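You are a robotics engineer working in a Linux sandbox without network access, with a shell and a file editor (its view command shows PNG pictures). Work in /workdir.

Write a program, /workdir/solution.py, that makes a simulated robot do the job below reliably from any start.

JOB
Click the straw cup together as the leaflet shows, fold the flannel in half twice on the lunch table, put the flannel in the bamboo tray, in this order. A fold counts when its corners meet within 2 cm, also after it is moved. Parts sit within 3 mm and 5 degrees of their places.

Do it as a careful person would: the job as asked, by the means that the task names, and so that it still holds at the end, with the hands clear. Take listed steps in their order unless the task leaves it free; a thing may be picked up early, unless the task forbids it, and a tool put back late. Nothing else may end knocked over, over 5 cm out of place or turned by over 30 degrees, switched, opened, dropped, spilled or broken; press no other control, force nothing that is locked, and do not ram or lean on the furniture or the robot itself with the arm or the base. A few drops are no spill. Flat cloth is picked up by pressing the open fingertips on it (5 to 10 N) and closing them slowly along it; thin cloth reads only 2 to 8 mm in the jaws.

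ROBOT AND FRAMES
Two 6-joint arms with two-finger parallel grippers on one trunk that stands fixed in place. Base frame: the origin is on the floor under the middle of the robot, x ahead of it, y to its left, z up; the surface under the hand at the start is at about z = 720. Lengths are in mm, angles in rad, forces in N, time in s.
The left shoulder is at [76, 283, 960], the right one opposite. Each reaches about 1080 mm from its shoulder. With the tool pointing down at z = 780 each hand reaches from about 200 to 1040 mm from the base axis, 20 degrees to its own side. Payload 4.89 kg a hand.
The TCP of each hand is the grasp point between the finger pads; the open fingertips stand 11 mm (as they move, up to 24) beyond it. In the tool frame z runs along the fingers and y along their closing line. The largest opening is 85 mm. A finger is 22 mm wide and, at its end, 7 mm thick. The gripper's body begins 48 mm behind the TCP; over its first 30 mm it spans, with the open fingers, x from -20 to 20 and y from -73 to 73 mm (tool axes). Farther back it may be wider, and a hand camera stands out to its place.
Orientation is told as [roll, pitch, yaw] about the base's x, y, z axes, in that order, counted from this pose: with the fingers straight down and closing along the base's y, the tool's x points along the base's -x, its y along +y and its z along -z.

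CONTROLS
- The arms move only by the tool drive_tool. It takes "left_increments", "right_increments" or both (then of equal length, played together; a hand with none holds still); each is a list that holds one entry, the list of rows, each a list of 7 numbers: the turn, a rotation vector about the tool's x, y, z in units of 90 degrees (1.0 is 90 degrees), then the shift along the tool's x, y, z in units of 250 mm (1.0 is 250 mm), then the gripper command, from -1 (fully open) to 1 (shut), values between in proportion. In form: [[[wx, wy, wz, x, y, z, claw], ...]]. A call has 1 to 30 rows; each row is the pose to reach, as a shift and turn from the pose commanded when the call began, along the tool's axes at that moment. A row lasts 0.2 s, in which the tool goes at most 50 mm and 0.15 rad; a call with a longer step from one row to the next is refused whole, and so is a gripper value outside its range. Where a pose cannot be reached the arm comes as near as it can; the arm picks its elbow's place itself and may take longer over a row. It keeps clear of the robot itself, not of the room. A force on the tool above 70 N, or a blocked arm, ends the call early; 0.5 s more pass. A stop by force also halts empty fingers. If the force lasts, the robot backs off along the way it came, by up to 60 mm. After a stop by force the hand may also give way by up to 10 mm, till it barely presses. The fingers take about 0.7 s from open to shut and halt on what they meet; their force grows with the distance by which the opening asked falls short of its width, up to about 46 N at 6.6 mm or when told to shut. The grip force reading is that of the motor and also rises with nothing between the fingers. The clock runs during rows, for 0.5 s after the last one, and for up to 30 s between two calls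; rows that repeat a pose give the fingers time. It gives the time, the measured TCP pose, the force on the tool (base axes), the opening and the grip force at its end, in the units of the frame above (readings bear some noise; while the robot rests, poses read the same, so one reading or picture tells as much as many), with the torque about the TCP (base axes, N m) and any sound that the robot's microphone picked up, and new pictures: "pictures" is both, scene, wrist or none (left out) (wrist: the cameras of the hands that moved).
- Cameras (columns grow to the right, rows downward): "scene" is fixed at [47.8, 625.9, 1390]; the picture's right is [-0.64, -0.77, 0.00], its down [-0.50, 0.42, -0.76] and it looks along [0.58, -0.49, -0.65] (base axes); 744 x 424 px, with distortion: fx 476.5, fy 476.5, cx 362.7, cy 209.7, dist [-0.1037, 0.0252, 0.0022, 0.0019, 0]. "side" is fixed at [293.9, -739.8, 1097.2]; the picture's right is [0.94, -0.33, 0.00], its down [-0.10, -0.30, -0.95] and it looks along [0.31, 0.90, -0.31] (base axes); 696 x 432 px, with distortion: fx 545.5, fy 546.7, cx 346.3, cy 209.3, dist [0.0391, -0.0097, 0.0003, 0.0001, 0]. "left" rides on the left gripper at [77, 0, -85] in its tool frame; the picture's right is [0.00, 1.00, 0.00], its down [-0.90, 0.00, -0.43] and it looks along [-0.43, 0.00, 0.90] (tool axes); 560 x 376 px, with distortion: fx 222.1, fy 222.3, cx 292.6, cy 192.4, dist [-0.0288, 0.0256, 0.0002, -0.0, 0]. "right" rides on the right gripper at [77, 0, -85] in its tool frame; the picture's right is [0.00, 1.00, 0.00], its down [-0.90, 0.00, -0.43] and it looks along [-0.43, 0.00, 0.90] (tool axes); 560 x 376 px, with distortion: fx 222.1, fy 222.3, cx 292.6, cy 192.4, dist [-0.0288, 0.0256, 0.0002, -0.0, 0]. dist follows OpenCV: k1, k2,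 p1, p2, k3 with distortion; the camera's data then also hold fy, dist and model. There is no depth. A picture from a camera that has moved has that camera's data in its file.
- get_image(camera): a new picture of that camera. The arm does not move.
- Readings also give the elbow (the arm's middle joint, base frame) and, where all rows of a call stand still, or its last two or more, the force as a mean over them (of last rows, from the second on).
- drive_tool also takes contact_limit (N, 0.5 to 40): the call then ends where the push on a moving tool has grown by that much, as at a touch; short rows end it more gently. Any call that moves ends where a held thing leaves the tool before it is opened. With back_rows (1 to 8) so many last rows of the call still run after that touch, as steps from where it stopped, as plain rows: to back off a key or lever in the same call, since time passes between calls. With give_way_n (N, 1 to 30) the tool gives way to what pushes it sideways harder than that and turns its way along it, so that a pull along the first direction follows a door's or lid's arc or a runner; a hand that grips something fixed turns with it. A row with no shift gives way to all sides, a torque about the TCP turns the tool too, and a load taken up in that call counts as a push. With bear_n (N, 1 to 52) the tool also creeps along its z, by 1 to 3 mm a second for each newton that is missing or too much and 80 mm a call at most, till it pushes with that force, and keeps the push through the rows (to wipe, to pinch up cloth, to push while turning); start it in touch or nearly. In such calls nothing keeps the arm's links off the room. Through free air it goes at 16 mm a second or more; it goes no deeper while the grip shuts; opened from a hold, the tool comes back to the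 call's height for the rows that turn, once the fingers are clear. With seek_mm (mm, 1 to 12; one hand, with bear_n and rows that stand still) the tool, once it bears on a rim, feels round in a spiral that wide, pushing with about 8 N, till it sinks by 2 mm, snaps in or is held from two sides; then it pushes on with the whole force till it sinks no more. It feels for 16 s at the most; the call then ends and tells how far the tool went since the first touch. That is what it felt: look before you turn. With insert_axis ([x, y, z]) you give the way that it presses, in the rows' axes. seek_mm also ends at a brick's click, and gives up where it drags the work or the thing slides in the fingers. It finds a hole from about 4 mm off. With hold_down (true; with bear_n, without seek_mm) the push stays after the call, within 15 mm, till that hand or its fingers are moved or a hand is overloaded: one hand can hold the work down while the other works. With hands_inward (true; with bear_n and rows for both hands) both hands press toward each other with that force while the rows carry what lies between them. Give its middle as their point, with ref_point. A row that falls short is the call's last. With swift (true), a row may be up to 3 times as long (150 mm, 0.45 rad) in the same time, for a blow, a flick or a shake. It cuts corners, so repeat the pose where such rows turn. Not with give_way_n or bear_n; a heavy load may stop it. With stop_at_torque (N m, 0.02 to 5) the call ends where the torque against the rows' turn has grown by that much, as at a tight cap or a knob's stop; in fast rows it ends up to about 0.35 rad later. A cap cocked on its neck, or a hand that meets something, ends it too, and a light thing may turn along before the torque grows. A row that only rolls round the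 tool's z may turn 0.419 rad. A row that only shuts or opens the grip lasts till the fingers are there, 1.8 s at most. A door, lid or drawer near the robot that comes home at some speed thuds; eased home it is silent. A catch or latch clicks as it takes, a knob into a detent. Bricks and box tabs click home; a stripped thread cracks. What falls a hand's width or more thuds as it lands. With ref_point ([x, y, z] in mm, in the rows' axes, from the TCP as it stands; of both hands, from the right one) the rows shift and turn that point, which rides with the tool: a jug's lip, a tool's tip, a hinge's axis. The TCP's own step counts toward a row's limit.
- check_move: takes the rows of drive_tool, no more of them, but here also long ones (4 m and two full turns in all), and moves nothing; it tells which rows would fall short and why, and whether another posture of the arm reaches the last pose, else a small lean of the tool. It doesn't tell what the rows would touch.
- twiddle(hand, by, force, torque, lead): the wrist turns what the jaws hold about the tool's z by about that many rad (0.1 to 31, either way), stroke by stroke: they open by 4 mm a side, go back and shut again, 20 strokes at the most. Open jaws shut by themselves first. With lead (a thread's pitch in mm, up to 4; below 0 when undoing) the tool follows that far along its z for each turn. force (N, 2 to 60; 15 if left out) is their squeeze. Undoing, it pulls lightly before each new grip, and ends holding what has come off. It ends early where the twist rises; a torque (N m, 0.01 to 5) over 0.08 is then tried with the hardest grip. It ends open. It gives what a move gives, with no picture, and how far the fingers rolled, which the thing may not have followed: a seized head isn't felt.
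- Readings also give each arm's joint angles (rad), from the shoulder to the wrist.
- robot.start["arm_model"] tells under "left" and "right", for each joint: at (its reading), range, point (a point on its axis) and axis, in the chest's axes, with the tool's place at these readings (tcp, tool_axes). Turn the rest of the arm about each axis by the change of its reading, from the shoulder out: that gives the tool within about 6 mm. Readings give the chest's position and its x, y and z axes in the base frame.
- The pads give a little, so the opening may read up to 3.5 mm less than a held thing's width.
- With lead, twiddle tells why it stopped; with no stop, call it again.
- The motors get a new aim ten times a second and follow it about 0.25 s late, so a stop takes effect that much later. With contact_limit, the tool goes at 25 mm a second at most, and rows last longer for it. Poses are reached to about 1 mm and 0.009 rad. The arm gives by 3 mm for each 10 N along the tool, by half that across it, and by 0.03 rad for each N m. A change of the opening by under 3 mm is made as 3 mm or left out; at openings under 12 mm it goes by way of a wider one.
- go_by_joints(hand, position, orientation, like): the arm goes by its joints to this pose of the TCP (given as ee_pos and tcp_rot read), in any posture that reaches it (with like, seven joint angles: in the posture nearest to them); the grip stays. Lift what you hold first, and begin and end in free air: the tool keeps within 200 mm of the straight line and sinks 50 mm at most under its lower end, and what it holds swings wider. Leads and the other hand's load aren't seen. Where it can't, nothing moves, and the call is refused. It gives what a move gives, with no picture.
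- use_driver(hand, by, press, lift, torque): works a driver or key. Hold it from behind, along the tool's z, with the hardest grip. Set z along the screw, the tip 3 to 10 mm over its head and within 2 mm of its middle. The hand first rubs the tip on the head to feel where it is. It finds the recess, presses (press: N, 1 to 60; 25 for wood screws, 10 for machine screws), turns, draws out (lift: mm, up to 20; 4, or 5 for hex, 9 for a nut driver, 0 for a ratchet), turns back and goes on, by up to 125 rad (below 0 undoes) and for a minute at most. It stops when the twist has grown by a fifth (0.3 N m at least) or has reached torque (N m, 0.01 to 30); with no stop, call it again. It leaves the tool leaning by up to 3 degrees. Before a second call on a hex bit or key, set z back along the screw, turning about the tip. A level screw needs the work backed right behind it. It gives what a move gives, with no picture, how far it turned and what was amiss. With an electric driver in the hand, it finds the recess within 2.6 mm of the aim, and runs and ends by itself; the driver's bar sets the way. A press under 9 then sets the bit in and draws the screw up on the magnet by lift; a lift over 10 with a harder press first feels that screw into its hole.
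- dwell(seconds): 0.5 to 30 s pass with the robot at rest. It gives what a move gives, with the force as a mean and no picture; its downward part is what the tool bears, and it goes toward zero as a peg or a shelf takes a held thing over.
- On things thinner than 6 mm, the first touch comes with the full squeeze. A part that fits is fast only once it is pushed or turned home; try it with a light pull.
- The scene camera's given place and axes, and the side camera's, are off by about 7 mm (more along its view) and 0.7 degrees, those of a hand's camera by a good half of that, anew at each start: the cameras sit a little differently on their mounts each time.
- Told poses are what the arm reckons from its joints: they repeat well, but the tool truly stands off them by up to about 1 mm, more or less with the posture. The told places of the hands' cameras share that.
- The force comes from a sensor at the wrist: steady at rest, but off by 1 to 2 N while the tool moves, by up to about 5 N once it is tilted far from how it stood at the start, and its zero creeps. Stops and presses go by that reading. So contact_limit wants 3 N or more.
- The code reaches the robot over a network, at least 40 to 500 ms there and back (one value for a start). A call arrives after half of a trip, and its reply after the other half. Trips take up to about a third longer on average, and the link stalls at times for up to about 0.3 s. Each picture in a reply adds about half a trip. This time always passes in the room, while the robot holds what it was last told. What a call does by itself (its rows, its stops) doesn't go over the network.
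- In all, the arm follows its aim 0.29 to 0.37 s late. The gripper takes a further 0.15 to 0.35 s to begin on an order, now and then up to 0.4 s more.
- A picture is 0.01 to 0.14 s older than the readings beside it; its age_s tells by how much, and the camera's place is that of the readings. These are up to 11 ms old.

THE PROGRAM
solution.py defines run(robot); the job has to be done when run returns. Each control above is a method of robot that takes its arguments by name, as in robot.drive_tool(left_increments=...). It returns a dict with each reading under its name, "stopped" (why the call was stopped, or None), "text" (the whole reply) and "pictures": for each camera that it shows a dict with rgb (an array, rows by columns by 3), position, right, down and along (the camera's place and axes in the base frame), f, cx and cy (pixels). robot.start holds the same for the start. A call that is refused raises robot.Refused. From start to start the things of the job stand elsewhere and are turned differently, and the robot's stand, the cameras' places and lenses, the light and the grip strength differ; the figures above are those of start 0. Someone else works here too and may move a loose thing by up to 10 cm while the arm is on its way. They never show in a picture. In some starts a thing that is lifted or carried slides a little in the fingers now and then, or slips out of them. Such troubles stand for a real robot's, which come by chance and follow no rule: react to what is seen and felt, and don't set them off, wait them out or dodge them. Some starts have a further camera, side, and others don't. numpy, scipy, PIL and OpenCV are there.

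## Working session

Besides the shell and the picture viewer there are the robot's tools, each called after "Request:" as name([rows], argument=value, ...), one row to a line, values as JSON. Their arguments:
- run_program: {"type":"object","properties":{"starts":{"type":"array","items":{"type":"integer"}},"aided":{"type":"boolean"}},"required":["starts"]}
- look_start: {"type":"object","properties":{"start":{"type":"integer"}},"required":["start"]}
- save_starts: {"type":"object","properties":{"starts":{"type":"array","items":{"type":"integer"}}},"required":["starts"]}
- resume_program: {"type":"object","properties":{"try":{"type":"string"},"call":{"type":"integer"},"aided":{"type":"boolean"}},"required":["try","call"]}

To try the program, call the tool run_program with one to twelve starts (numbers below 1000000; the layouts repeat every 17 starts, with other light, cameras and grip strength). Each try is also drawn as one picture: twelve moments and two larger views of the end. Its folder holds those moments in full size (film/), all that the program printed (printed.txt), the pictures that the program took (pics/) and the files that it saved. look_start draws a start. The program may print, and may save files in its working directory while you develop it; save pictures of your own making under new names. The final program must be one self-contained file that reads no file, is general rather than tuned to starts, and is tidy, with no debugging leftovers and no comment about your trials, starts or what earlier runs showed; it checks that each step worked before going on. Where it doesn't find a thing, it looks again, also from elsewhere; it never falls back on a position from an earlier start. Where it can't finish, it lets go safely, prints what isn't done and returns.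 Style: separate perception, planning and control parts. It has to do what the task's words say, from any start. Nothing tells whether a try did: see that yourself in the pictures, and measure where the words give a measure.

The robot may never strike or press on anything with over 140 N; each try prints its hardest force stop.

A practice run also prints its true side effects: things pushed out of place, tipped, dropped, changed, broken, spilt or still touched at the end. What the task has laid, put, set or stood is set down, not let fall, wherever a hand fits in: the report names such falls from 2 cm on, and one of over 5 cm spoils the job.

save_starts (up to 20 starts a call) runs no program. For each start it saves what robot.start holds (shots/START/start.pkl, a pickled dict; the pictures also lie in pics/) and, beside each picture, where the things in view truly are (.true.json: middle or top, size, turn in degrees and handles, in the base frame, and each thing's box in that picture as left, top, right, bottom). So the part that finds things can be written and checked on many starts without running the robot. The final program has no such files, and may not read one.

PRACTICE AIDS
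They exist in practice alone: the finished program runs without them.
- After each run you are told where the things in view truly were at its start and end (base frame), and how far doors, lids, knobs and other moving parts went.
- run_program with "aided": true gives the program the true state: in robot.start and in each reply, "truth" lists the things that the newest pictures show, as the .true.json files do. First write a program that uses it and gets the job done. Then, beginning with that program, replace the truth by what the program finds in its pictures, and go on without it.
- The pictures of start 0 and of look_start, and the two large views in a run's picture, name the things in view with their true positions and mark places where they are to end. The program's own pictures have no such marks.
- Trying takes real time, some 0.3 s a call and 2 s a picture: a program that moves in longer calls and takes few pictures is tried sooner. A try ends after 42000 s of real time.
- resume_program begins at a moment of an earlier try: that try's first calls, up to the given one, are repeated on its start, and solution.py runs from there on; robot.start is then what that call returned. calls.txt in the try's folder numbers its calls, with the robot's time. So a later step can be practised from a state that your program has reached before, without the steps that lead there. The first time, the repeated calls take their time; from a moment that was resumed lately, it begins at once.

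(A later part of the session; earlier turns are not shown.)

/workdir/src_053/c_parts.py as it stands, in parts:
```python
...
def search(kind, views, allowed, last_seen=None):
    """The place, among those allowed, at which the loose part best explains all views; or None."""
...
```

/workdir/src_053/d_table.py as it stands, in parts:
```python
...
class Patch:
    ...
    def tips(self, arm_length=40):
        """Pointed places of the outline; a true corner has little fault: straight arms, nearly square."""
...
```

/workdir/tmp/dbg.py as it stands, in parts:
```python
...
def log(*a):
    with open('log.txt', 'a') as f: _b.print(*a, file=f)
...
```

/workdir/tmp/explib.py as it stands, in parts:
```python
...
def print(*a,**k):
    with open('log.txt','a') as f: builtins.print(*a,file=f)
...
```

```bash
cd /workdir && cat tmp/fs2.py; python3 tmp/fs2.py 053
```

```text
import sys,glob,re,numpy as np
for d in sorted(glob.glob(f'/workdir/runs/{sys.argv[1]}_start*')):
    L=open(d+'/log.txt').read().split('SIDEVIEW')[0].split('\n'); out=[]; stage=None; prev=''; var=''
    for l in L:
        if l.startswith('VAR'): var=re.sub(r"[{}' ]|FIRST_FOLD_|CORNER_","",l[4:])
        m=re.match(r'>> (spread|lay_out|fold_once|tuck_in|fold_again|put_in_tray)',l)
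        if l.startswith('>> pinch') and stage=='tuck_in': m=[0,'fold_again']
        elif l.startswith('>> fold_again') and '>> tuck_in' in L: m=None
        if l.startswith('>> slide') and stage=='fold_once': out.append('SLIDE')
        if m: stage=m[1].replace('lay_out','spread'); out.append('\n   '+stage[:6]+':'); first=True
        if not stage: continue
        if l.startswith('<< feel'): out.append('f'+'/'.join(f'{float(x):.0f}' for x in re.findall(r'-?\d+\.\d+',l)))
        if l.startswith('<< pinch'): out.append('g'+re.search(r' g([\d.]+)/',prev)[1])
        if l.startswith('!! ') and not l.startswith('!! pinch'): out.append('!!'+l.split(':')[-1][-22:])
        if re.match(r'   [\d.]+ [lr] n',l): prev=l
        if l.startswith('<< observe'): obs=l
        if l.startswith('   CLOTH seen'):
            C=np.array(eval(re.search(r'\[\[.*?\]\]',l)[0])); top=re.search(r'top ([\d.]+)',l)[1]; op=re.search(r'open ([\d.]+)',l)[1]
            sides=re.search(r'sides (\[.*?\]) rag (\d+)',obs); s=str([int(x) for x in eval(sides[1])]).replace(' ','')+'r'+sides[2]
            if stage=='spread':
                c0=C.mean(0); idx=[int(np.argmax((C-c0)@d)) for d in ([1,1,0],[1,-1,0],[-1,-1,0],[-1,1,0])]
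                if int(sys.argv[1])<23: idx=idx[::-1]
            else: C=C[idx]
            if stage=='spread' or float(op)>.8: out.append(f'({op} y{C[:,1].mean():.0f} t{top[:-2]}'+(f' {s}' if float(op)>.8 else '')+')')
            elif stage in('fold_once','tuck_in'): out.append(f'z{C[0,2]:.0f},{C[1,2]:.0f} g{C[3,0]-C[0,0]:.0f},{C[2,0]-C[1,0]:.0f} s{C[0,1]-C[3,1]:.0f},{C[1,1]-C[2,1]:.0f} t{top[:-2]} {s}')
            elif stage=='put_in_tray' and first and int(sys.argv[1])<24: first=False
            else:
                c=np.array(eval(re.search(r' c (\[.*?\])',l)[1])); n=C[:,:2].mean(0)-c; a=np.arctan2(n[1],n[0])-np.radians(135)
                D=(C[[0,1,2],:2]-C[3,:2])@np.array([[np.cos(a),-np.sin(a)],[np.sin(a),np.cos(a)]])*[-1,1]
                out.append(f"MAX {l.split('max ')[1]} {str(D.round().astype(int).tolist()).replace(' ','')} z{str(C[[3,0,1,2],2].astype(int).tolist()).replace(' ','')} t{top[:-2]} {s}")
    print(d.split('/')[-1],var,' '.join(out))
053_start413 525 
   spread: (0.36 y213 t55) (0.4 y72 t50) f4/-0 g5.5 f4/-1 g5.3 (1.0 y50 t13 [291,298,299,299]r9) 
   fold_o: f4/-1 f5/-1 g2.4 z22,17 g-6,2 s-4,38 t38 [295,141,298,147]r8 
   fold_a: f7/-1 g6.5 MAX 7 [[-1,-2],[-7,-3],[-4,-3]] z[3,14,18,31] t36 [139,155,147,139]r9 
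   put_in: MAX 6 [[0,-3],[-5,-3],[-1,-3]] z[-1,12,17,28] t35 [168,177,143,98]r22 MAX 13 [[1,-2],[-1,-3],[10,-9]] z[8,15,21,26] t42 [157,146,154,148]r9
053_start414 69 
   spread: (0.37 y216 t55) (0.41 y62 t51) f4/-0 g4.8 f4/-0 g4.8 (0.99 y46 t11 [295,298,296,299]r8) 
   fold_o: f5/-1 f4/-1 g2.3 z18,20 g-2,-2 s-7,36 t32 [295,141,300,147]r8 
   fold_a: f7/-1 g6.8 MAX 8 [[0,-5],[-5,-3],[-5,1]] z[3,9,15,32] t42 [143,145,140,151]r7 
   put_in: MAX 9 [[0,-6],[-5,-3],[-6,1]] z[0,7,14,31] t42 [164,158,136,108]r18 MAX 8 [[1,-4],[-1,-2],[6,-1]] z[8,14,20,27] t47 [158,149,162,153]r8
053_start416 825 
   spread: (0.38 y266 t55) (0.41 y110 t51) f5/-0 g3.6 f5/0 g7.5 (1.0 y98 t12 [293,298,298,299]r7) 
   fold_o: f6/1 f5/0 g2.4 z17,15 g-1,2 s-2,31 t29 [291,144,299,145]r6 
   fold_a: f8/0 g7.2 MAX 6 [[0,-1],[-6,0],[-4,-5]] z[3,9,15,32] t34 [146,156,142,156]r7 
   put_in: MAX 6 [[1,-2],[-5,0],[-2,-6]] z[0,7,14,31] t33 [162,174,142,113]r19 MAX 12 [[3,-2],[-5,2],[5,-5]] z[8,14,19,26] t43 [150,154,146,153]r10
053_start417 99 
   spread: (0.38 y67 t55) (0.41 y-87 t51) f4/-1 g5.2 f4/-1 g6.3 (0.99 y-74 t12 [290,293,299,298]r6) 
   fold_o: f4/-0 f5/-1 g2.2 z14,13 g3,8 s-1,31 t26 [288,145,300,145]r8 
   fold_a: f7/-1 g7.0 MAX 13 [[5,0],[4,13],[-1,9]] z[3,8,12,33] t43 [154,140,148,147]r9 
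   put_in: MAX 15 [[5,1],[4,14],[-1,11]] z[1,7,10,32] t42 [173,164,147,98]r19 MAX 16 [[6,-4],[6,12],[10,10]] z[8,11,13,28] t42 [163,155,158,160]r7
053_start418 102 
   spread: (0.37 y164 t55) (0.4 y14 t51) f3/-1 g5.5 f4/-0 g5.2 (1.0 y3 t12 [292,297,297,298]r6) 
   fold_o: f5/0 f4/-1 g2.8 z24,12 g-4,12 s-3,30 t29 [290,142,300,147]r48 
   fold_a: f8/-0 g7.2 MAX 17 [[2,2],[-4,17],[-12,11]] z[3,11,10,28] t33 [156,142,151,153]r10 
   put_in: MAX 17 [[2,2],[-3,17],[-10,11]] z[0,9,8,27] t33 [173,169,148,97]r21 MAX 16 [[3,0],[-1,16],[0,9]] z[8,14,12,29] t40 [161,150,144,148]r11
053_start419 1125 
   spread: (0.38 y117 t55) (0.41 y-39 t50) f4/-0 g5.1 f4/-0 g6.5 (1.0 y-36 t11 [297,297,297,298]r9) 
   fold_o: f5/-0 f5/-0 g2.4 z14,12 g3,7 s-6,28 t29 [288,146,304,146]r7 
   fold_a: f7/-1 g6.8 MAX 14 [[3,-4],[0,10],[1,-4]] z[3,8,13,30] t37 [158,141,145,151]r8 
   put_in: MAX 15 [[4,-4],[1,11],[1,-3]] z[1,8,13,30] t37 [168,161,146,107]r16 MAX 22 [[5,-6],[0,16],[9,0]] z[8,13,17,28] t39 [163,154,146,157]r15
053_start420 129 
   spread: (0.37 y268 t55) (0.39 y115 t53) f4/-1 g4.8 f4/-0 g6.0 (1.0 y87 t10 [296,293,296,299]r5) 
   fold_o: SLIDE (1.0 y113 t11 [301,288,298,299]r5) f5/0 f4/-1 g2.3 z22,17 g-3,5 s-1,33 t26 [301,144,296,146]r9 
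   fold_a: f8/-0 g6.4 MAX 6 [[0,2],[-4,3],[-5,-3]] z[3,17,21,33] t39 [146,158,141,143]r5 
   put_in: MAX 6 [[0,3],[-3,2],[-3,-3]] z[0,15,20,31] t39 [156,177,142,113]r18 MAX 12 [[4,4],[2,5],[4,-7]] z[8,16,22,35] t39 [150,152,148,153]r9
053_start421 132 
   spread: (0.38 y167 t55) (0.41 y12 t51) f4/-0 g3.6 f3/-0 g5.9 (1.0 y0 t11 [295,298,298,299]r7) 
   fold_o: f4/-0 f4/-1 g2.3 z13,13 g0,3 s-3,33 t27 [293,141,299,149]r8 
   fold_a: f7/-1 g6.8 MAX 11 [[0,-3],[-6,2],[-6,5]] z[3,9,14,33] t40 [145,142,145,150]r7 
   put_in: MAX 10 [[2,-3],[-4,1],[-5,5]] z[1,8,14,32] t39 [171,166,144,100]r21 MAX 13 [[5,-5],[1,-2],[13,1]] z[8,14,19,27] t42 [163,158,158,147]r8
053_start422 1425 
   spread: (0.36 y117 t55) (0.38 y-42 t52) f4/-0 g4.3 f4/-1 g6.1 (0.99 y-56 t13 [297,294,293,298]r9) 
   fold_o: f4/-1 f5/-0 g3.5 z14,14 g1,5 s-3,28 t30 [289,143,304,146]r7 
   fold_a: f7/-1 g6.4 MAX 12 [[3,-3],[0,9],[1,-2]] z[3,8,8,30] t36 [159,135,149,147]r11 
   put_in: MAX 12 [[3,-1],[0,10],[1,-1]] z[1,8,8,29] t36 [178,168,148,97]r21 MAX 16 [[4,-3],[-1,11],[9,-1]] z[8,13,10,28] t41 [159,148,144,153]r19
053_start425 09 
   spread: (0.38 y217 t55) (0.42 y66 t50) f4/-1 g4.7 f4/-0 g6.5 (1.0 y95 t12 [297,298,298,299]r10) 
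   fold_o: SLIDE (1.0 y76 t10 [300,301,300,291]r10) f5/-0 f4/-1 g3.6 z17,20 g-3,7 s-5,36 t33 [296,146,302,144]r9 
   fold_a: f8/-0 g7.2 MAX 14 [[-1,-5],[5,-8],[-7,-2]] z[3,9,13,33] t39 [142,144,143,136]r9 
   put_in: MAX 13 [[-1,-4],[6,-7],[-5,1]] z[-2,6,11,29] t39 [174,179,143,81]r30 MAX 15 [[-1,-4],[11,-9],[8,2]] z[8,14,18,28] t45 [160,153,149,150]r7
053_start427 225 
   spread: (0.35 y164 t54) (0.41 y8 t50) f4/-0 g3.9 f4/-1 g6.8 (1.0 y-11 t11 [296,296,299,300]r9) 
   fold_o: SLIDE (1.0 y12 t11 [301,289,301,302]r7) f4/-0 f5/-0 g2.3 z23,15 g-5,6 s1,35 t38 [303,143,298,145]r9 
   fold_a: f7/-1 g6.8 MAX 8 [[0,4],[-3,-2],[-5,-2]] z[3,16,19,34] t36 [144,155,143,140]r9 
   put_in: MAX 6 [[-1,4],[-2,-3],[-4,-2]] z[-2,15,18,32] t35 [171,185,148,87]r29 MAX 14 [[3,2],[6,-3],[5,-12]] z[8,17,21,40] t40 [163,153,150,146]r12
053_start432 72 
   spread: (0.34 y49 t56) (0.36 y-104 t51) f13/-0 g6.0 f3/-1 g6.5 (0.94 y-99 t30 [300,278,274,297]r15) 
   fold_o: f4/-1 f6/-0 g6.0 z16,24 g-2,16 s4,34 t31 [299,141,298,147]r14 
   fold_a: f7/-2 g6.8 MAX 19 [[0,3],[0,19],[-12,5]] z[3,8,6,34] t46 [162,144,148,140]r7 
   put_in: MAX 18 [[-1,4],[-2,18],[-11,5]] z[2,7,4,34] t46 [177,161,145,97]r17 MAX 20 [[4,3],[4,20],[3,7]] z[8,13,11,33] t41 [152,148,150,163]r10
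```

```bash
cd /workdir && cat > tmp/reg.py <<'E'
import sys,glob,re,numpy as np
rows=[]
for b in sys.argv[1:]:
  for d in sorted(glob.glob(f'/workdir/runs/{b}_start*')):
    try: L=open(d+'/log.txt').read().split('\n')
    except: continue
    st=None; S={}; 
    for l in L:
        m=re.match(r'>> (lay_out|fold_once|fold_again|put_in_tray)',l)
        if m: st=m[1]
        if l.startswith('<< observe'): obs=l
        if st and l.startswith('   CLOTH seen'):
            C=np.array(eval(re.search(r'\[\[.*?\]\]',l)[0])); op=float(re.search(r'open ([\d.]+)',l)[1])
            if op>.8:
                c0=C.mean(0); idx=[int(np.argmax((C-c0)@v)) for v in ([1,1,0],[1,-1,0],[-1,-1,0],[-1,1,0])]; S['flat']=C[idx]
            elif st in('fold_once','fold_again'): S[st]=C[idx]; S[st+'o']=obs; S[st+'t']=float(re.search(r'top ([\d.]+)',l)[1])
    if 'fold_again' not in S: continue
    A,B=S['fold_once'],S['fold_again']; o=S['fold_onceo']; sd=eval(re.search(r'sides (\[.*?\])',o)[1]); tips=np.array(eval(re.search(r'tips (\[\[.*?\]\])',o)[1])); 
    new=b>='053'
    rows.append(dict(n=d[-12:],y3=B[1,1]-B[3,1]-2*new,yt=B[2,1]-B[3,1]-2*new,x3=B[1,0]-B[3,0]-5*new,xt=B[2,0]-B[3,0]-5*new,s=A[1,1]-A[2,1],g=A[1,0]-A[2,0],z=A[1,2],near=sd[0],far=sd[2],right=sd[1],left=sd[3],tl=tips[0,1]-tips[1,1],truel=A[3,1]-A[2,1],ul=A[0,1]-A[1,1],top=S['fold_oncet'],z3=B[1,2],z2=B[0,2]))
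K=[k for k in rows[0] if k!='n']; M={k:np.array([r[k] for r in rows],float) for k in K}
print(len(rows)); print({k:(round(M[k].mean(),1),round(M[k].std(),1)) for k in K})
for t in ('y3','yt','x3','xt'): print(t,{k:round(np.corrcoef(M[t],M[k])[0,1],2) for k in K})
def fit(t,F):
    A=np.column_stack([M[f]-M[f].mean() for f in F]+[np.ones(len(rows))]); w=np.linalg.lstsq(A,M[t],rcond=None)[0]; print(t,F,w.round(2),'res',(M[t]-A@w).std().round(1))
for F in (['s'],['s','g'],['near'],['tl'],['tl','right'],['tl','far','right'],['s','g','z','tl']):
    fit('y3',F); fit('yt',F)
print(np.sort(M['y3']))
E
python3 tmp/reg.py 040 043 044 052 053 | sed 's/np.float64//g'
```

```text
60
{'y3': ((1.0), (7.7)), 'yt': ((-1.6), (4.6)), 'x3': ((-2.5), (3.8)), 'xt': ((-0.8), (3.3)), 's': ((31.8), (3.5)), 'g': ((-4.6), (3.7)), 'z': ((15.7), (3.1)), 'near': ((294.4), (4.4)), 'far': ((299.6), (2.2)), 'right': ((143.2), (2.6)), 'left': ((145.6), (1.4)), 'tl': ((287.7), (3.2)), 'truel': ((290.4), (1.9)), 'ul': ((256.0), (5.0)), 'top': ((29.9), (4.4)), 'z3': ((14.2), (2.9)), 'z2': ((9.9), (2.5))}
y3 {'y3': (1.0), 'yt': (0.46), 'x3': (-0.1), 'xt': (-0.13), 's': (-0.5), 'g': (-0.4), 'z': (-0.45), 'near': (-0.18), 'far': (0.22), 'right': (0.21), 'left': (0.02), 'tl': (-0.12), 'truel': (-0.13), 'ul': (0.43), 'top': (-0.39), 'z3': (-0.48), 'z2': (-0.31)}
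yt {'y3': (0.46), 'yt': (1.0), 'x3': (0.07), 'xt': (0.27), 's': (-0.07), 'g': (-0.08), 'z': (-0.06), 'near': (-0.02), 'far': (0.1), 'right': (0.03), 'left': (0.04), 'tl': (0.03), 'truel': (0.03), 'ul': (0.12), 'top': (0.05), 'z3': (-0.3), 'z2': (-0.29)}
x3 {'y3': (-0.1), 'yt': (0.07), 'x3': (1.0), 'xt': (0.37), 's': (0.14), 'g': (0.67), 'z': (0.02), 'near': (0.09), 'far': (-0.22), 'right': (-0.24), 'left': (0.01), 'tl': (0.11), 'truel': (0.12), 'ul': (-0.09), 'top': (0.15), 'z3': (0.4), 'z2': (0.32)}
xt {'y3': (-0.13), 'yt': (0.27), 'x3': (0.37), 'xt': (1.0), 's': (0.25), 'g': (-0.05), 'z': (0.27), 'near': (0.39), 'far': (-0.19), 'right': (-0.15), 'left': (-0.01), 'tl': (0.21), 'truel': (0.24), 'ul': (0.01), 'top': (0.1), 'z3': (0.14), 'z2': (0.26)}
y3 ['s'] [-1.12  1.02] res 6.7
yt ['s'] [-0.09 -1.55] res 4.6
y3 ['s', 'g'] [-1.06 -0.75  1.02] res 6.0
yt ['s', 'g'] [-0.09 -0.09 -1.55] res 4.6
y3 ['near'] [-0.32  1.02] res 7.6
yt ['near'] [-0.02 -1.55] res 4.6
y3 ['tl'] [-0.3   1.02] res 7.6
yt ['tl'] [ 0.04 -1.55] res 4.6
y3 ['tl', 'right'] [-0.37  0.68  1.02] res 7.4
yt ['tl', 'right'] [ 0.04  0.05 -1.55] res 4.6
y3 ['tl', 'far', 'right'] [-0.11  0.71  0.68  1.02] res 7.3
yt ['tl', 'far', 'right'] [ 0.16  0.33  0.05 -1.55] res 4.6
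y3 ['s', 'g', 'z', 'tl'] [-0.88 -0.67 -0.42 -0.05  1.02] res 5.9
yt ['s', 'g', 'z', 'tl'] [-0.08 -0.09 -0.03  0.06 -1.55] res 4.6
[-13. -12. -12. -12. -11. -11.  -9.  -8.  -7.  -7.  -6.  -5.  -5.  -5.
  -4.  -4.  -4.  -3.  -3.  -3.  -3.  -2.  -2.  -2.  -2.  -2.  -1.  -1.
  -1.   0.   0.   0.   1.   1.   2.   3.   4.   4.   4.   4.   5.   5.
   7.   7.   7.   7.   8.   8.   8.   8.   8.   9.  10.  10.  13.  14.
  15.  15.  17.  17.]
```

```bash
cd /workdir && cat > tmp/mc.py <<'E'
import sys,glob,re,numpy as np,itertools
T=[];D=[];F=[];N=[]
AIM={'040':(0,0,0,0),'043':(0,0,0,0),'044':(0,0,0,0),'052':(0,0,0,0),'053':(1.5,1,5,2)}
AIM.update(eval(sys.argv[1]) if len(sys.argv)>1 else {})
for b,(a2x,a2y,ax,ay) in AIM.items():
  for d in sorted(glob.glob(f'/workdir/runs/{b}_start*')):
    L=open(d+'/log.txt').read().split('\n'); st=None; S={}
    for l in L:
        m=re.match(r'>> (lay_out|fold_once|fold_again|put_in_tray)',l)
        if m: st=m[1]
        if l.startswith('<< observe'): obs=l
        if st and l.startswith('   CLOTH seen'):
            C=np.array(eval(re.search(r'\[\[.*?\]\]',l)[0])); op=float(re.search(r'open ([\d.]+)',l)[1]); c=np.array(eval(re.search(r' c (\[.*?\])',l)[1]))
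            if op>.8: c0=C.mean(0); idx=[int(np.argmax((C-c0)@v)) for v in ([1,1,0],[1,-1,0],[-1,-1,0],[-1,1,0])]
            elif st in('fold_again','put_in_tray'):
                C=C[idx][:,:2]; h=float(re.search(r'hd (\S+)',obs)[1])+45; a=np.degrees(np.arctan2(*(C.mean(0)-c)[::-1])); a=np.radians(a+(h-a+45)%90-45-135)
                S[st]=(C[:3]-C[3])@np.array([[np.cos(a),-np.sin(a)],[np.sin(a),np.cos(a)]]); S[st+'o']=obs
    if 'fold_again' not in S: continue
    T.append(S['fold_again']-[[a2x,a2y],[ax,ay],[ax,ay]]); N.append(d); o=S['fold_againo']; tips=np.array(eval(re.search(r'tips (\[\[.*?\]\])',o)[1])); sd=eval(re.search(r'sides (\[.*?\])',o)[1])
    F.append(sd+[tips[0,1]-tips[1,1],tips[3,1]-tips[2,1],tips[0,1]-tips[3,1],tips[0,0]-tips[1,0]])
    if b>='052' and d[-3:] not in('408','409','415'): D.append(S['put_in_tray']-S['fold_again'])
T,D,F=map(np.array,(T,D,F)); np.set_printoptions(precision=1,suppress=True,linewidth=200)
print('table mean',T.mean(0).ravel(),'sd',T.std(0).ravel()); print('carry mean',D.mean(0).ravel(),'sd',D.std(0).ravel(),len(D))
def mx(P): P=np.concatenate([P,0*P[...,:1,:]],-2); return np.linalg.norm(P[...,:,None,:]-P[...,None,:,:],axis=-1).max((-1,-2))
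res=[]
for a2x,a2y,ax,ay in itertools.product(range(-2,7,2),range(-2,7,2),range(0,13,2),range(-6,7,2)):
    P=T+[[a2x,a2y],[ax,ay],[ax,ay]]; m=np.maximum(mx(P)[:,None],mx(P[:,None]+D[None])); res.append(((1/(1+np.exp(-(m-20)/1.2))).mean(),(m>20).mean(),mx(P).mean(),m.mean(),a2x,a2y,ax,ay))
for r in sorted(res)[:6]: print(np.round(r,3).tolist())
P=T+[[1.5,1],[5,2],[5,2]]; m=np.maximum(mx(P)[:,None],mx(P[:,None]+D[None])); print('now',(m>20).mean())
b=sorted(res)[0][4:]; P=T+[b[:2],b[2:],b[2:]]; m=np.maximum(mx(P)[:,None],mx(P[:,None]+D[None]))
for i in np.argsort(-(m>20).mean(1))[:14]: print(N[i][-12:],round((m[i]>20).mean(),2),P[i].ravel(),F[i])
print(F.mean(0),F.std(0)); print([round(np.corrcoef(F[:,k],T[:,1,1])[0,1],2) for k in range(8)])
E
python3 tmp/mc.py | sed 's/np.float64//g'
```

```text
table mean [-1.7 -0.9 -2.5  1.2 -0.9 -1.5] sd [2.4 3.6 3.8 7.7 3.4 4.6]
carry mean [ -2.4  -0.6  -3.7   0.7 -11.7  -2. ] sd [1.9 1.9 2.9 2.1 3.2 3.4] 21
[0.104, 0.083, 12.094, 14.442, 2.0, 2.0, 8.0, 0.0]
[0.104, 0.083, 11.776, 14.347, 4.0, 2.0, 8.0, 0.0]
[0.105, 0.085, 11.728, 14.329, 4.0, 0.0, 8.0, 0.0]
[0.105, 0.084, 11.601, 14.398, 6.0, 0.0, 8.0, 0.0]
[0.107, 0.085, 11.917, 14.566, 4.0, 0.0, 8.0, -2.0]
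[0.107, 0.086, 11.145, 14.252, 2.0, 2.0, 6.0, 0.0]
now 0.09603174603174604
040_start345 0.86 [-1.   4.   9.1 13.   8.  -5. ] [159.  146.  149.  150.  151.7 138.6   6.3   1.5]
044_start393 0.86 [-4.1  1.5  6.2 14.2  2.9 -1.6] [158.  150.  156.  148.  149.6 144.7 -16.1  -3.9]
044_start401 0.48 [-0.8  4.3  3.1  9.6  5.2 -6.7] [162.  147.  148.  147.  152.  142.4 -11.8 -12.7]
040_start341 0.43 [ 0.2  4.2  6.9  8.2  3.5 -4.5] [159.  146.  148.  150.  147.9 138.2 -14.  -12.7]
053_start419 0.38 [-2.7 -2.9  2.5  8.   1.8 -6. ] [158.  141.  145.  151.  151.9 137.3  -1.2  -3.9]
043_start386 0.38 [ 1.2  7.   5.6 17.1  8.1  3. ] [154.  149.  152.  143.  151.6 146.8  -1.4  -6. ]
040_start346 0.33 [ 4.2  5.9  8.8 15.   8.2  3. ] [160.  150.  148.  148.  153.9 140.2   0.6   0.3]
040_start343 0.24 [ 2.1  3.   5.9 -0.9  4.4 -9.8] [148.  150.  141.  150.  141.5 132.3  -8.3  -6.7]
053_start432 0.24 [ 0.6  4.   1.9 17.1 14.3  3.5] [162.  144.  148.  140.  153.4 140.8  -5.8  -4.9]
052_start406 0.14 [ 1.   1.  16.3  6.6  9.3  6.9] [149.  158.  154.  144.  142.9 139.6 -10.1  -1.2]
053_start422 0.1 [-2.6 -1.9  2.4  7.   1.9 -4. ] [159.  135.  149.  147.  149.6 141.   -4.4  -2.6]
053_start418 0.1 [-1.4  3.1  6.5 14.9 14.4  9.7] [156.  142.  151.  153.  150.9 144.7   0.6   1. ]
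043_start378 0.1 [-4.1  1.6  1.5  5.6 -0.3 -3.2] [154.  150.  151.  149.  143.1 142.9 -15.5  -8.7]
052_start402 0.1 [-2.  -3.   3.1 10.   7.   5. ] [149.  146.  149.  146.  144.6 146.7  -3.6   1. ]
[147.8 149.7 145.2 145.7 142.5 137.7  -9.8  -4.3] [7.1 5.  5.1 4.5 5.1 4.2 7.3 6.3]
[(0.82), (-0.35), (0.59), (0.26), (0.84), (0.58), (0.27), (-0.01)]
```

```bash
cd /workdir && cat >> tmp/mc.py <<'E'
from scipy.optimize import minimize
def cost(p,keep=slice(None),hard=False):
    P=T[keep]+p.reshape(3,2); m=np.maximum(mx(P)[:,None],mx(P[:,None]+D[None])); return (m>20).mean() if hard else (1/(1+np.exp(-(m-20)/1.8))).mean()
r=minimize(cost,np.array([2,2,8,0,8,0.]),method='Powell'); print('free',r.x,cost(r.x,hard=True),r.fun)
for lim in (158,156,154,152):
    k=F[:,0]<lim; r=minimize(cost,np.array([2,2,8,0,8,0.]),args=(k,),method='Powell'); print(lim,k.mean(),r.x,cost(r.x,k,True),r.fun)
E
python3 tmp/mc.py | tail -5
```

```text
free [ 3.2  0.9  5.8 -2.5  7.9  2. ] 0.01904761904761905 0.07124529407096762
158 0.8666666666666667 [ 2.9  1.1  5.6 -1.   7.9  1.4] 0.008241758241758242 0.0486384721012346
156 0.8333333333333334 [ 3.3  1.3  6.1 -0.7  8.5  1.7] 0.005714285714285714 0.043819154549869774
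154 0.7666666666666667 [2.5 2.6 5.4 1.2 8.  2.9] 0.003105590062111801 0.03582522261437701
152 0.6666666666666666 [2.3 3.  4.9 2.  7.6 3.3] 0.005952380952380952 0.037766239215354075
```

```bash
cd /workdir && cat src/h_cup.py
```

```text
# ---------------------------------------------------------------------------
# The job: the cup
# ---------------------------------------------------------------------------

class Lookout:
    """The right hand's camera keeps the scene up to date."""

    POSTS = ((600, -210, 0, 0), (600, -210, 0, 25), (520, -480, 0, 15), (650, -50, 30, 10), (600, -350, -70, 10))

    def __init__(self, rig, scene):
        self.rig, self.arm, self.scene = rig, rig.right, scene
        self.ruled_out = {}     # by kind: a place where it has just been missed

    def overviews(self):
        """Ever more pictures from high up."""
        views = []
        for x, y, yaw, lean in self.POSTS:
            way = Way(np.array([x, y, 335.0]), leaned(pointing_down(yaw), towards(yaw), lean))
            views.append(self.arm.look(*self.arm.over_to(way)))
            yield views

    def views_around(self, middle, height):
        arm = self.arm
        ways = [camera_above(middle - .18 * height * towards(yaw), height, yaw)
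                for yaw in heading(middle - arm.base) + np.array([-90, 0, 90])]
        return [arm.look(*arm.over_to(way, height - 85)) for way in ways]

    def search(self, kind, views):
        scene = self.scene
        if kind is HOLDER and scene.in_cup:
            face = search_seated(scene.cup_face, views, scene.may_hold_a_part)
            return face and Body(HOLDER, at(face.foot, 0), Z)
        missed = self.ruled_out.get(kind)
        return search(kind, views, lambda place: scene.may_hold_a_part(place)
                      and (missed is None or distance(place, missed) > 20), scene.bodies.get(kind))

    def search_widely(self, kind):
        for views in self.overviews():
            body = self.search(kind, views[-1:])
            if body:
                return body
        raise Trouble(f'the {kind.name} is nowhere to be seen')

    def survey(self):
        """Find the table's edge, the parts and the board; then gauge the table's height and the camera."""
        scene = self.scene
        for views in self.overviews():
            if len(views) > 1:
                scene.edge = scene.edge or find_table_edge(views[-1])
            if scene.edge and len(views) > 1:
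                found = {kind: scene.bodies.get(kind) or self.search(kind, views[-2:]) for kind in (HOLDER,) + PARTS}
                scene.bodies = {kind: body for kind, body in found.items() if body}
                if len(scene.bodies) > 3:
                    middle = np.median([body.foot for body in scene.bodies.values()], 0)
                    scene.board = find_rectangle(views, BOARD_SIDES, at(middle, BOARD_THICKNESS), 130)
                if scene.board and len(scene.bodies) == len(found):
                    break
        if not scene.board or HOLDER not in scene.bodies:
            raise Trouble('the holder or the board with the parts is nowhere to be seen')
        self.gauge_table()
        self.gauge_camera()
        scene.edge = find_table_edge(views[1]) or scene.edge

    def gauge_table(self):
        arm, spot = self.arm, assembly_spot(self.scene)
        arm.go(*arm.over_to(Way(at(spot, 50), pointing_down(0), 14)))
        if not arm.touch(at(spot, 0), 4):
            raise Trouble('the table is not where it was seen')
        level = arm.tcp[2] - finger_reach(arm.gap)
        if abs(level) > 2.5:
            self.rig.set_table_level(level)

    def gauge_camera(self):
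        """Views from three sides tell how the camera sits on the hand, and just where the parts are."""
        scene = self.scene
        views = self.views_around(np.mean([body.foot for body in scene.bodies.values()], 0), 275)
        self.note_board(views)
        for _ in range(2):
            seen = [self.search(kind, views) for kind in (HOLDER,) + PARTS]
            guesses = [settled(body, scene.sure_level(body)) for body in seen if body]
            if len(guesses) < 3:
                guesses = [settled(body, scene.sure_level(body)) for body in scene.bodies.values()]
            scene.bodies.update({body.kind: body for body in fit(guesses, views, calibrate=True)})
        scene.handles = handle_heading(scene.bodies[HOLDER], views)
        self.note_board(views)

    def note_board(self, views):
        scene = self.scene
        scene.move_board(find_rectangle(views, BOARD_SIDES, scene.board.centre, 110) or scene.board)
        straw = scene.bodies.get(STRAW)
        if straw and straw.tilt < 20 and STRAW not in scene.in_cup:
            scene.stand = at(straw.point(STAND_TOP - BOARD_THICKNESS), 0)

    def take_stock(self):
        """After things have moved: find the cup, the loose parts and the board anew."""
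        scene = self.scene
        views = self.views_around((2 * scene.board.centre + scene.cup) / 3, 330)
        scene.bodies[HOLDER] = self.search(HOLDER, views) or self.search_widely(HOLDER)
        for kind in PARTS[len(scene.in_cup):]:
            body = self.search(kind, views)
            if body:
                scene.bodies[kind] = body
        scene.handles = handle_heading(scene.bodies[HOLDER], views)
        if scene.in_cup:
            scene.place_cup(scene.cup)
        self.note_board(views)

    def close_views(self, body):
        """From either side of the part, and from where the hand comes down on it."""
        arm, scene = self.arm, self.scene
        grasp, obstacles = plan_grasp(scene, body, arm.base, arm.yaw), scene.obstacles()
        axes = pointing_down(attitude(grasp.axes, heading(body.foot - arm.base))[1])
        places = [body.middle + axes @ offset for offset in ([-45, 42, 0], [-45, -42, 0], [0, 0, 0])]
        level = max([90] + [passing_height(obstacles, a, b, 30) for a, b in zip(places, places[1:])])
        crossing = max(level, passing_height(obstacles, arm.aim.place, places[0], 45))
        return [arm.look(*arm.over_to(Way(at(place, level), axes, max(body.kind.opening, 60)), height))
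                for place, height in zip(places, (crossing, level, level))]

    def look_closely(self, kind):
        """Find a loose part from just above it; where it has gone, follow it."""
        scene = self.scene
        self.ruled_out = {}
        for _ in range(4):
            if kind not in scene.bodies:
                scene.bodies[kind] = self.search_widely(kind)
            body = scene.bodies[kind]
            views = self.close_views(body)
            found = search(kind, views, lambda place: distance(place, body.middle) < 40, body)
            if found and distance(found.middle, body.middle) < 20:
                scene.bodies[kind], = fit([settled(found)], views, (2, 1.2))
                if kind is HOLDER:
                    scene.handles = handle_heading(found, views)
                self.ruled_out = {}
                return scene.bodies[kind]
            if not found and kind is not HOLDER:
                self.ruled_out = {kind: scene.bodies.pop(kind).middle}
            self.take_stock()
        raise Trouble(f'the {kind.name} cannot be found from near by')

    def is_still_there(self, body):
        view = self.arm.look()
        seen, = fit([Guess(body, (3, 3, 0), (1, 1, 1))], [view], (4, 2, 1.2))
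        return distance(seen.middle, body.middle) < 3 and agreement(seen, [view]) > .2

    def sight_cup(self, kind, axes_for_cup, below):
        """Find a part of the cup with the camera right above it; gives the picture.

        The hand or its load reaches so far below the TCP.
        """
        arm, scene = self.arm, self.scene
        lowest = kind.grip_at - 2 if kind is STRAW else kind.hidden
        for _ in range(3):
            axes = axes_for_cup()
            obstacles = scene.obstacles()
            place = scene.cup - axes @ CAMERA_PLACE
            level = max(scene.cup_top + 18 + below, passing_height(obstacles, place, scene.cup, below + 6))
            crossing = max(level, passing_height(obstacles, arm.aim.place, place, below + 6))
            view = arm.look(*arm.over_to(Way(at(place, level), axes), crossing), step=30)
            body, = fit([Guess(scene.bodies[kind], (8, 8, 0), lowest=lowest)], [view], (4, 2, 1.2))
            if agreement(body, [view], lowest) > .22 and distance(body.foot, scene.cup) < 5:
                scene.place_cup(body.foot)
                return view
            scene.place_cup((self.search(HOLDER, [view]) or self.search_widely(HOLDER)).foot)
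            scene.handles = handle_heading(scene.bodies[HOLDER], [view])
        raise Trouble(f'the {kind.name} is not to be seen in the cup')

    def check_cup(self, kind):
        self.arm.go(Way(opening=WIDE_OPEN))
        self.sight_cup(kind, lambda: pointing_down(self.arm.yaw), 24)


class CupJob:
    """The right hand moves the holder off the flannel's strip of table and builds the cup in it."""

    MATE = {LINER: HOLDER, BAND: LINER, LID: LINER, STRAW: LID, MOUTHPIECE: STRAW, COVER: LID}

    def __init__(self, rig, scene, lookout):
        self.rig, self.arm, self.scene, self.lookout = rig, rig.right, scene, lookout

    def reach_for(self, kind):
        """Bring the open fingers round a loose part; gives the part and the grasp."""
        arm, scene = self.arm, self.scene
        for _ in range(3):
            body = self.lookout.look_closely(kind)
            grasp = plan_grasp(scene, body, arm.base, arm.yaw)
            level = max(arm.aim.place[2], grasp.place[2] + 30) + (50 if body.tilt > 5 else 0)
            above = grasp.place + grasp.axes[:, 2] * (level - grasp.place[2]) / grasp.axes[2, 2]
            arm.go(*arm.over_to(grasp._replace(place=above), level), step=30)
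            if not arm.touch(grasp.place, 6, step=5) and self.lookout.is_still_there(body):
                return body, grasp
            arm.go(Way(above), step=25)
            self.lookout.take_stock()
        raise Trouble(f'the {kind.name} does not stay where it is seen')

    def holds(self, kind):
        return abs(self.arm.gap - kind.grip_width) < 3

    def move_holder(self):
        """Carry the empty holder by a handle to the assembly spot."""
        arm, scene = self.arm, self.scene
        for _ in range(3):
            holder, _ = self.reach_for(HOLDER)
            arm.go(Way(opening=0), hold=1, lenient=True)
            self.check_hold(HOLDER)
            spot, obstacles = assembly_spot(scene), scene.obstacles(HOLDER)
            corner = np.array([spot[0], holder.foot[1], 0])
            level = max(passing_height(obstacles, a, b, 0) for a, b in ((holder.foot, corner), (corner, spot)))
            yaws = np.linspace(arm.yaw, nearest_yaw(X, arm.yaw), 5)
            arm.go(by_the_handle(at(holder.foot, level), yaws[0]), *(by_the_handle(at(corner, level), y) for y in yaws),
                   by_the_handle(at(spot, level), yaws[-1]), by_the_handle(at(spot, 12), yaws[-1]), step=30)
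            self.check_hold(HOLDER)
            arm.touch(by_the_handle(at(spot, -2), yaws[-1]).place, 4, step=3)
            arm.go(Way(opening=HOLDER.opening), lenient=True)
            scene.bodies[HOLDER], scene.handles = Body(HOLDER, spot, Z), 90.0
            if distance(self.lookout.look_closely(HOLDER).foot, spot) < 60:
                return
        raise Trouble('the holder cannot be carried aside')

    def lay_aside(self, body, held):
        """Carry a held, lying part to where the holder first stood, and lay it with its top end toward the robot."""
        arm, scene = self.arm, self.scene
        spot, below = scene.free_spot, arm.aim.place[2] - scene.level(body.middle)[0]
        level = passing_height(scene.obstacles(body.kind), body.middle, spot, below + 6, radius=90)
        spin = np.clip(wrap(arm.yaw + 180 - heading(body.axis)), -130, 130) - arm.yaw
        arm.go(arm.risen(level), Way(at(spot, level), turn(Z, spin) @ arm.aim.axes),
               Way(at(spot, below + 14)), step=30)
        arm.touch(at(spot, below - 3), 4, step=3)
        scene.bodies[body.kind] = held.carried(arm.tcp, arm.tool_axes)
        arm.go(Way(opening=min(arm.gap + 20, WIDE_OPEN)), hold=2, lenient=True)

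    def pick_up(self, kind):
        """Gives the part in the tool frame, and the grasp."""
        arm = self.arm
        for _ in range(3):
            body, grasp = self.reach_for(kind)
            arm.go(Way(opening=0), hold=1, lenient=True)
            held = body.seen_from(arm.tcp, arm.tool_axes)
            if arm.laden and body.lying and angle_between(grasp.axes[:, 2], -Z) < 1:
                self.lay_aside(body, held)
            elif self.holds(kind):
                axis = unit(held.axis * [1, 0, 1])
                return Body(kind, held.point(kind.grip_at) * [1, 0, 1] - axis * kind.grip_at, axis), grasp
            else:
                break
        raise Trouble(f'the {kind.name} is not between the fingers')

    def bring_over_cup(self, held):
        """Carry the part to the cup and look at both; gives the part in the tool frame anew."""
        arm, scene, kind = self.arm, self.scene, held.kind
        if angle_between(held.axis, -Z) < 30:
            view = self.lookout.sight_cup(self.MATE[kind], lambda: fitting_attitudes(scene, held, arm.base)[0],
                                          held.foot[2])
        else:
            level = scene.cup_top + 50 + kind.grip_at
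            arm.go(arm.risen(level), step=25)
            for axes in fitting_attitudes(scene, held, arm.base):
                ways = [Way(at(scene.cup, z) - axes @ held.foot, axes) for z in (level - kind.grip_at, kind.seat - 8)]
                if arm.can_reach(*ways):
                    break
            else:
                raise Trouble(f'the arm cannot hold the {kind.name} upright over the cup')
            view = arm.look(ways[0], step=30)
        self.check_hold(kind)
        return fit_in_hand(held, view)

    def check_hold(self, kind):
        if not self.holds(kind):
            raise Trouble(f'the {kind.name} has slipped out of the fingers')

    def upright_over_cup(self, held, z):
        """The pose that holds a part upright with its foot at this height over the cup's middle."""
        axis = self.arm.aim.axes @ held.axis
        axes = turn(np.cross(axis, Z), angle_between(axis, Z)) @ self.arm.aim.axes
        return Way(at(self.scene.cup, z) - axes @ held.foot, axes)

    def aim_straw(self, held):
        """Just above the lid, one picture shows both the straw's tip and the hole."""
        view = self.arm.look(self.upright_over_cup(held, STRAW.entry + 9), step=15)
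        lid, = fit([Guess(self.scene.bodies[LID], (2, 2, 0))], [view], (2, 1.2))
        self.scene.place_cup(lid.foot)
        return fit_in_hand(held, view)

    def lower_into_cup(self, held):
        """Tells whether the part went past the rim that it enters."""
        arm, kind = self.arm, held.kind

        def entered():
            return (arm.tcp + arm.tool_axes @ held.foot)[2] < kind.entry - min(.35 * (kind.entry - kind.seat), 7)

        def sink():
            return arm.touch(at(arm.aim.place, self.upright_over_cup(held, kind.seat - 12).place[2]), 9, step=4)

        hover = self.upright_over_cup(held, self.scene.cup_top + 16)
        arm.go(hover._replace(place=at(hover.place, arm.aim.place[2])), hover, step=25)
        if kind is STRAW:
            held = self.aim_straw(held)
        start = self.upright_over_cup(held, kind.entry + 4)
        if not arm.go(start, step=5, contact_limit=5):
            arm.centre(held.foot, self.scene.cup)
            if kind is STRAW:
                arm.tap_for_hole(start.place[2] - 4)
            elif not sink():
                raise Trouble(f'the {kind.name} met nothing where the cup should be')
        if not entered() and kind is not STRAW:
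            arm.feel_for_hole()
        if entered() and arm.force[2] < 4:
            sink()
        self.check_hold(kind)
        return entered()

    def press_from_above(self, kind, done):
        """Push a part that sits loosely in the cup home with the fingertips on its top."""
        arm, scene = self.arm, self.scene
        rim = max(r for r, h in kind.section if h == kind.height)
        gap = 2 * rim - 9 if rim > 20 else 0
        top = kind.seat + kind.height + finger_reach(gap)
        arm.go(*arm.over_to(Way(at(scene.cup, top + 22), pointing_down(nearest_yaw(towards(scene.handles + 90), 0)), gap),
                            top + 60), hold=1)
        resting = arm.force[2]
        if not arm.touch(at(scene.cup, top - 15), 6):
            raise Trouble(f'the {kind.name} is not on the cup')
        arm.press(CLICK_FORCE if kind.clicks else SEATING_FORCE, resting, done)
        standing_out = arm.tcp[2] - top
        arm.shift(40 * Z)
        if standing_out > 3 and not done():
            raise Trouble(f'the {kind.name} does not go home')

    def insert(self, kind, clicked):
        """Fetch a part and push it into the cup; tells whether that has brought it home."""
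        arm, scene = self.arm, self.scene
        if kind not in scene.bodies or scene.bodies[kind].lying:
            self.lookout.check_cup(self.MATE[kind])
        held, grasp = self.pick_up(kind)
        del scene.bodies[kind]
        try:
            for remaining in (2, 1, 0):
                held = self.bring_over_cup(held)
                resting = arm.force[2]
                if self.lower_into_cup(held) or clicked():
                    break
                arm.shift(25 * Z, step=15)
                if not remaining:
                    raise Trouble(f'the {kind.name} catches on the rim')
        except Trouble:
            if arm.laden:
                self.take_back(kind, grasp)
            raise
        upright = angle_between(held.axis, -Z) < 30
        arm.press(SIDEWAYS_FORCE if not upright else CLICK_FORCE if kind.clicks else SEATING_FORCE, resting, clicked)
        scene.in_cup.append(kind)
        scene.place_cup(scene.cup)
        arm.go(Way(opening=kind.opening), hold=1, lenient=True)
        away = -arm.aim.axes[:, 2] * (kind.height - kind.grip_at + 15 if upright else kind.radius + 25)
        arm.go(Way(arm.aim.place + away), Way(arm.aim.place + away + (0 if upright else 80) * Z), step=20)
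        return clicked() or upright and not kind.clicks

    def take_back(self, kind, grasp):
        """After a mishap: bring a part that is still held above its old place, where it can be set down."""
        level = self.scene.cup_top + kind.grip_at + 50
        self.arm.go(*self.arm.over_to(Way(at(grasp.place, level), grasp.axes), level), step=30, lenient=True)

    def add(self, kind):
        clicks = self.rig.clicks

        def clicked():
            return self.rig.clicks > clicks

        if kind in self.scene.in_cup or not self.insert(kind, clicked):
            self.press_from_above(kind, clicked)

    def clear_the_strip(self):
        persist(self.rig, self.move_holder, 5, self.lookout.take_stock)

    def assemble(self):
        for kind in PARTS:
            persist(self.rig, partial(self.add, kind), 6, self.lookout.take_stock)
        self.lookout.check_cup(COVER)
```

```bash
cd /workdir && grep -n ">> move_holder" -B3 -A22 runs/053_start420/log.txt | cut -c1-260 | head -60; grep -n "!!" -B12 -A3 runs/052_start412/log.txt | cut -c1-220
```

```text
40-   SEEN straw mid [695.8, -291.6, 70.0] ax [-0.013, 0.019, 1.0] ERR [0.8, -1.6, 0.0] tilt 1/0
41-   SEEN mouthpiece mid [595.6, -205.4, 23.0] ax [0.0, 0.0, 1.0] ERR [0.6, -0.4, 0.0] tilt 0/0
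42-   SEEN cover mid [600.3, -275.6, 42.0] ax [0.0, 0.0, 1.0] ERR [0.3, -0.6, 0.0] tilt 0/0
43:>> move_holder
44->> reach_for holder
45->> look_closely holder
46-   48.0 r n15 [648.5, -42.6, 140.0] > [648.9, -42.9, 140.2] y193 l0 F[0.3, -0.6, 0.2] g60.5/0.1 wrist  
47-   50.1 r n6 [628.9, 39.0, 140.0] > [629.1, 38.6, 139.7] y193 l0 F[0.5, -0.1, -0.6] g60.5/0.0 wrist  
48-   52.3 r n6 [682.5, 8.7, 140.0] > [682.7, 8.3, 140.7] y194 l0 F[0.1, -0.1, -0.1] g60.5/0.1 wrist  
49-<< search holder holder mid [682.2, 8.0, 23.9] ax [0.0, -0.002, 1.0] ERR [0.2, -1.0, 0.9] tilt 0/0
50-<< look_closely  holder mid [682.1, 7.9, 23.0] ax [0.0, 0.0, 1.0] ERR [0.1, -1.1, 0.0] tilt 0/0
51-   54.4 r n4 [628.3, -3.5, 140.0] > [628.2, -3.6, 140.1] y192 l0 F[0.5, -0.4, 0.2] g44.5/0.0  
52-   58.2 r n15 [628.3, -3.5, 67.9] > [628.7, -3.2, 68.5] y192 l0 F[0.5, -0.4, 0.4] g44.5/0.2 6  
53-   59.7 r n3 [628.3, -3.5, 67.9] > [628.6, -3.3, 68.4] y192 l0 F[0.5, -0.4, 0.1] g44.5/0.0 wrist  
54-   AGREE 0.00 holder mid [682.6, 8.2, 23.0] ax [0.0, 0.0, 1.0] ERR [93.6, -29.8, -0.0] tilt 0/0
55-   61.2 r n3 [628.3, -3.5, 140.0] > [628.4, -3.6, 140.0] y192 l0 F[0.7, 0.0, -0.2] g44.5/0.1  
56->> take_stock
57-   67.0 r n25 [652.9, -94.2, 245.0] > [653.3, -94.8, 244.7] y26 l0 F[0.3, 0.1, 0.0] g85.2/0.0  
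58-   70.9 r n15 [666.4, -143.6, 245.0] > [666.0, -144.1, 245.7] y-64 l0 F[0.5, -0.3, 0.0] g85.2/0.0 wrist  
59-   75.0 r n16 [674.5, -120.1, 245.0] > [674.8, -120.0, 245.8] y26 l0 F[0.5, -0.7, -0.1] g85.2/0.1 wrist  
60-   79.1 r n16 [650.9, -112.0, 245.0] > [650.8, -112.2, 245.1] y116 l0 F[0.9, -0.6, 0.0] g85.2/0.0 wrist  
61-<< search holder holder mid [589.5, 38.1, 23.5] ax [-0.003, -0.008, 1.0] ERR [0.4, 0.0, 0.5] tilt 0/0
62-<< search liner liner mid [691.4, -117.3, 52.9] ax [-0.009, -0.012, 1.0] ERR [1.4, -0.3, -0.1] tilt 1/0
63-<< search band band mid [687.6, -214.1, 14.8] ax [0.002, -0.005, 1.0] ERR [0.6, -1.1, -0.2] tilt 0/0
64-<< search lid lid mid [600.4, -120.6, 20.5] ax [-0.004, 0.008, 1.0] ERR [0.4, -0.6, -1.5] tilt 1/0
65-<< search straw straw mid [696.1, -292.2, 68.4] ax [-0.005, 0.014, 1.0] ERR [1.1, -2.2, -1.6] tilt 1/0
--
113-   SEEN straw mid [696.1, -292.0, 69.6] ax [-0.015, 0.023, 1.0] ERR [1.1, -2.0, -0.4] tilt 2/0
114-   SEEN mouthpiece mid [595.5, -205.6, 21.6] ax [0.016, 0.003, 1.0] ERR [0.5, -0.6, -1.4] tilt 1/0
115-   SEEN cover mid [600.5, -276.1, 40.9] ax [-0.003, 0.006, 1.0] ERR [0.5, -1.1, -1.1] tilt 0/0
116:>> move_holder
117->> reach_for holder
118->> look_closely holder
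119-   139.2 r n17 [516.8, 96.5, 110.0] > [516.1, 96.9, 109.9] y30 l0 F[0.4, -0.6, 0.4] g60.1/0.1 wrist  
120-   141.3 r n6 [558.8, 23.7, 110.0] > [558.3, 24.0, 109.9] y30 l0 F[0.4, -0.2, 0.0] g60.1/0.1 wrist  
121-   143.4 r n6 [498.8, 37.6, 110.0] > [498.6, 37.7, 109.7] y30 l0 F[0.6, -1.0, 0.4] g60.1/0.1 wrist  
122-<< search holder holder mid [498.8, 37.1, 24.1] ax [-0.006, -0.0, 1.0] ERR [-0.3, 0.1, 1.1] tilt 0/0
123-<< look_closely  holder mid [498.9, 37.2, 23.0] ax [0.0, 0.0, 1.0] ERR [-0.1, 0.2, 0.0] tilt 0/0
124-   145.5 r n4 [546.5, 64.7, 110.0] > [546.1, 65.0, 109.8] y30 l0 F[0.1, -0.8, 0.5] g43.9/0.1  
125-   148.2 r n9 [546.5, 64.7, 67.9] > [546.0, 65.5, 68.2] y30 l0 F[0.5, -0.7, 0.4] g43.9/0.0 6  
126-   149.6 r n3 [546.5, 64.7, 67.9] > [545.9, 65.4, 68.2] y30 l0 F[0.3, -0.5, 0.7] g43.9/0.0 wrist  
127-   AGREE 0.92 holder mid [499.3, 37.7, 23.0] ax [-0.026, -0.017, 1.0] ERR [-0.1, 0.5, -0.0] tilt 2/0
128-<< reach_for  (holder mid [498.9, 37.2, 23.0] ax [0.0, 0.0, 1.0] ERR [-0.1, 0.2, 0.0] tilt 0/0, Way([546.5, 64.7, 67.9] yaw 30 lean 0))
129-   151.6 r n2 [546.5, 64.7, 67.9] > [545.9, 65.5, 68.1] y30 l0 F[0.7, -0.7, 0.7] g5.2/42.1  
130-   157.6 r n26 [498.0, -314.1, 79.9] > [498.3, -313.9, 79.4] y90 l0 F[0.8, -0.9, -1.3] g5.2/42.6  
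131-   159.6 r n5 [498.0, -314.1, 65.9] > [498.7, -313.8, 68.8] y90 l0 F[0.6, -0.9, -1.1] g5.2/42.1 4 stopped in row 5 (right hand): the force on the tool changed by as much as  
132-   161.2 r n1 [498.7, -313.8, 68.8] > [498.7, -313.7, 69.0] y90 l0 F[0.5, -1.2, 0.6] g43.9/0.1  
133->> look_closely holder
134-   163.2 r n6 [456.0, -324.1, 115.4] > [455.6, -324.0, 115.6] y90 l0 F[0.4, -1.0, 0.0] g60.1/0.0 wrist  
135-   165.3 r n6 [540.0, -324.1, 115.4] > [540.4, -324.1, 115.2] y90 l0 F[0.0, -0.7, 0.2] g60.1/0.1 wrist  
136-   167.5 r n6 [498.0, -369.1, 115.4] > [497.8, -368.8, 115.4] y90 l0 F[0.7, -0.7, 0.1] g60.1/0.1 wrist  
137-<< search holder holder mid [499.1, -368.9, 24.3] ax [-0.013, -0.004, 1.0] ERR [-0.0, -1.0, 1.3] tilt 1/0
138-<< look_closely  holder mid [499.0, -368.6, 23.0] ax [0.0, 0.0, 1.0] ERR [-0.0, -0.6, 0.0] tilt 0/0
48-   55.8 r n6 [733.4, -113.1, 110.0] > [733.8, -113.2, 110.7] y80 l0 F[0.2, -0.3, -0.3] g60.1/0.0 wrist  
49-<< search holder holder mid [733.3, -114.2, 24.1] ax [-0.003, 0.007, 1.0] ERR [0.2, -0.1, 1.1] tilt 0/0
50-<< look_closely  holder mid [733.3, -113.8, 23.0] ax [0.0, 0.0, 1.0] ERR [0.3, 0.2, 0.0] tilt 0/0
51-   59.9 r n13 [681.0, -96.8, 110.0] > [681.5, -96.8, 111.1] y162 l0 F[0.4, 0.0, 0.1] g44.1/0.0  
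52-   62.6 r n9 [681.0, -96.8, 67.9] > [682.0, -96.6, 68.6] y162 l0 F[0.3, 0.0, 0.3] g44.1/0.1 6  
53-   64.1 r n3 [681.0, -96.8, 67.9] > [682.0, -96.6, 68.7] y162 l0 F[0.3, -0.3, 0.2] g44.1/0.1 wrist  
54-   AGREE 0.90 holder mid [733.2, -113.7, 23.0] ax [0.021, -0.014, 1.0] ERR [0.4, 0.1, -0.0] tilt 1/0
55-<< reach_for  (holder mid [733.3, -113.8, 23.0] ax [0.0, 0.0, 1.0] ERR [0.3, 0.2, 0.0] tilt 0/0, Way([681.0, -96.8, 67.9] yaw 162 lean 0))
56-   66.4 r n2 [681.0, -96.8, 67.9] > [681.8, -96.6, 68.7] y162 l0 F[-0.3, -0.3, 0.3] g5.5/32.8  
57-   68.6 r n30 [547.0, -290.3, 130.9] > [584.6, -96.8, 131.3] y162 l0 F[0.1, -0.1, -0.4] g0.0/24.8 stopped in row 7 (right hand): the held thing left the tool; the commanded  
58-   75.5 r n30 [547.0, -464.0, 130.9] > [546.6, -463.8, 131.8] y90 l0 F[0.2, 0.4, -0.6] g0.0/24.5  
59-   76.8 r n2 [547.0, -464.0, 79.9] > [547.0, -463.9, 80.4] y90 l0 F[0.0, -0.4, 0.0] g0.0/24.5  
60:!! move_holder: the holder has slipped out of the fingers
61->> let_go
62->> let_go
63-   78.8 r n3 [547.0, -463.9, 80.4] > [547.0, -464.0, 80.5] y90 l0 F[0.2, -0.2, -0.3] g24.2/0.1  
```

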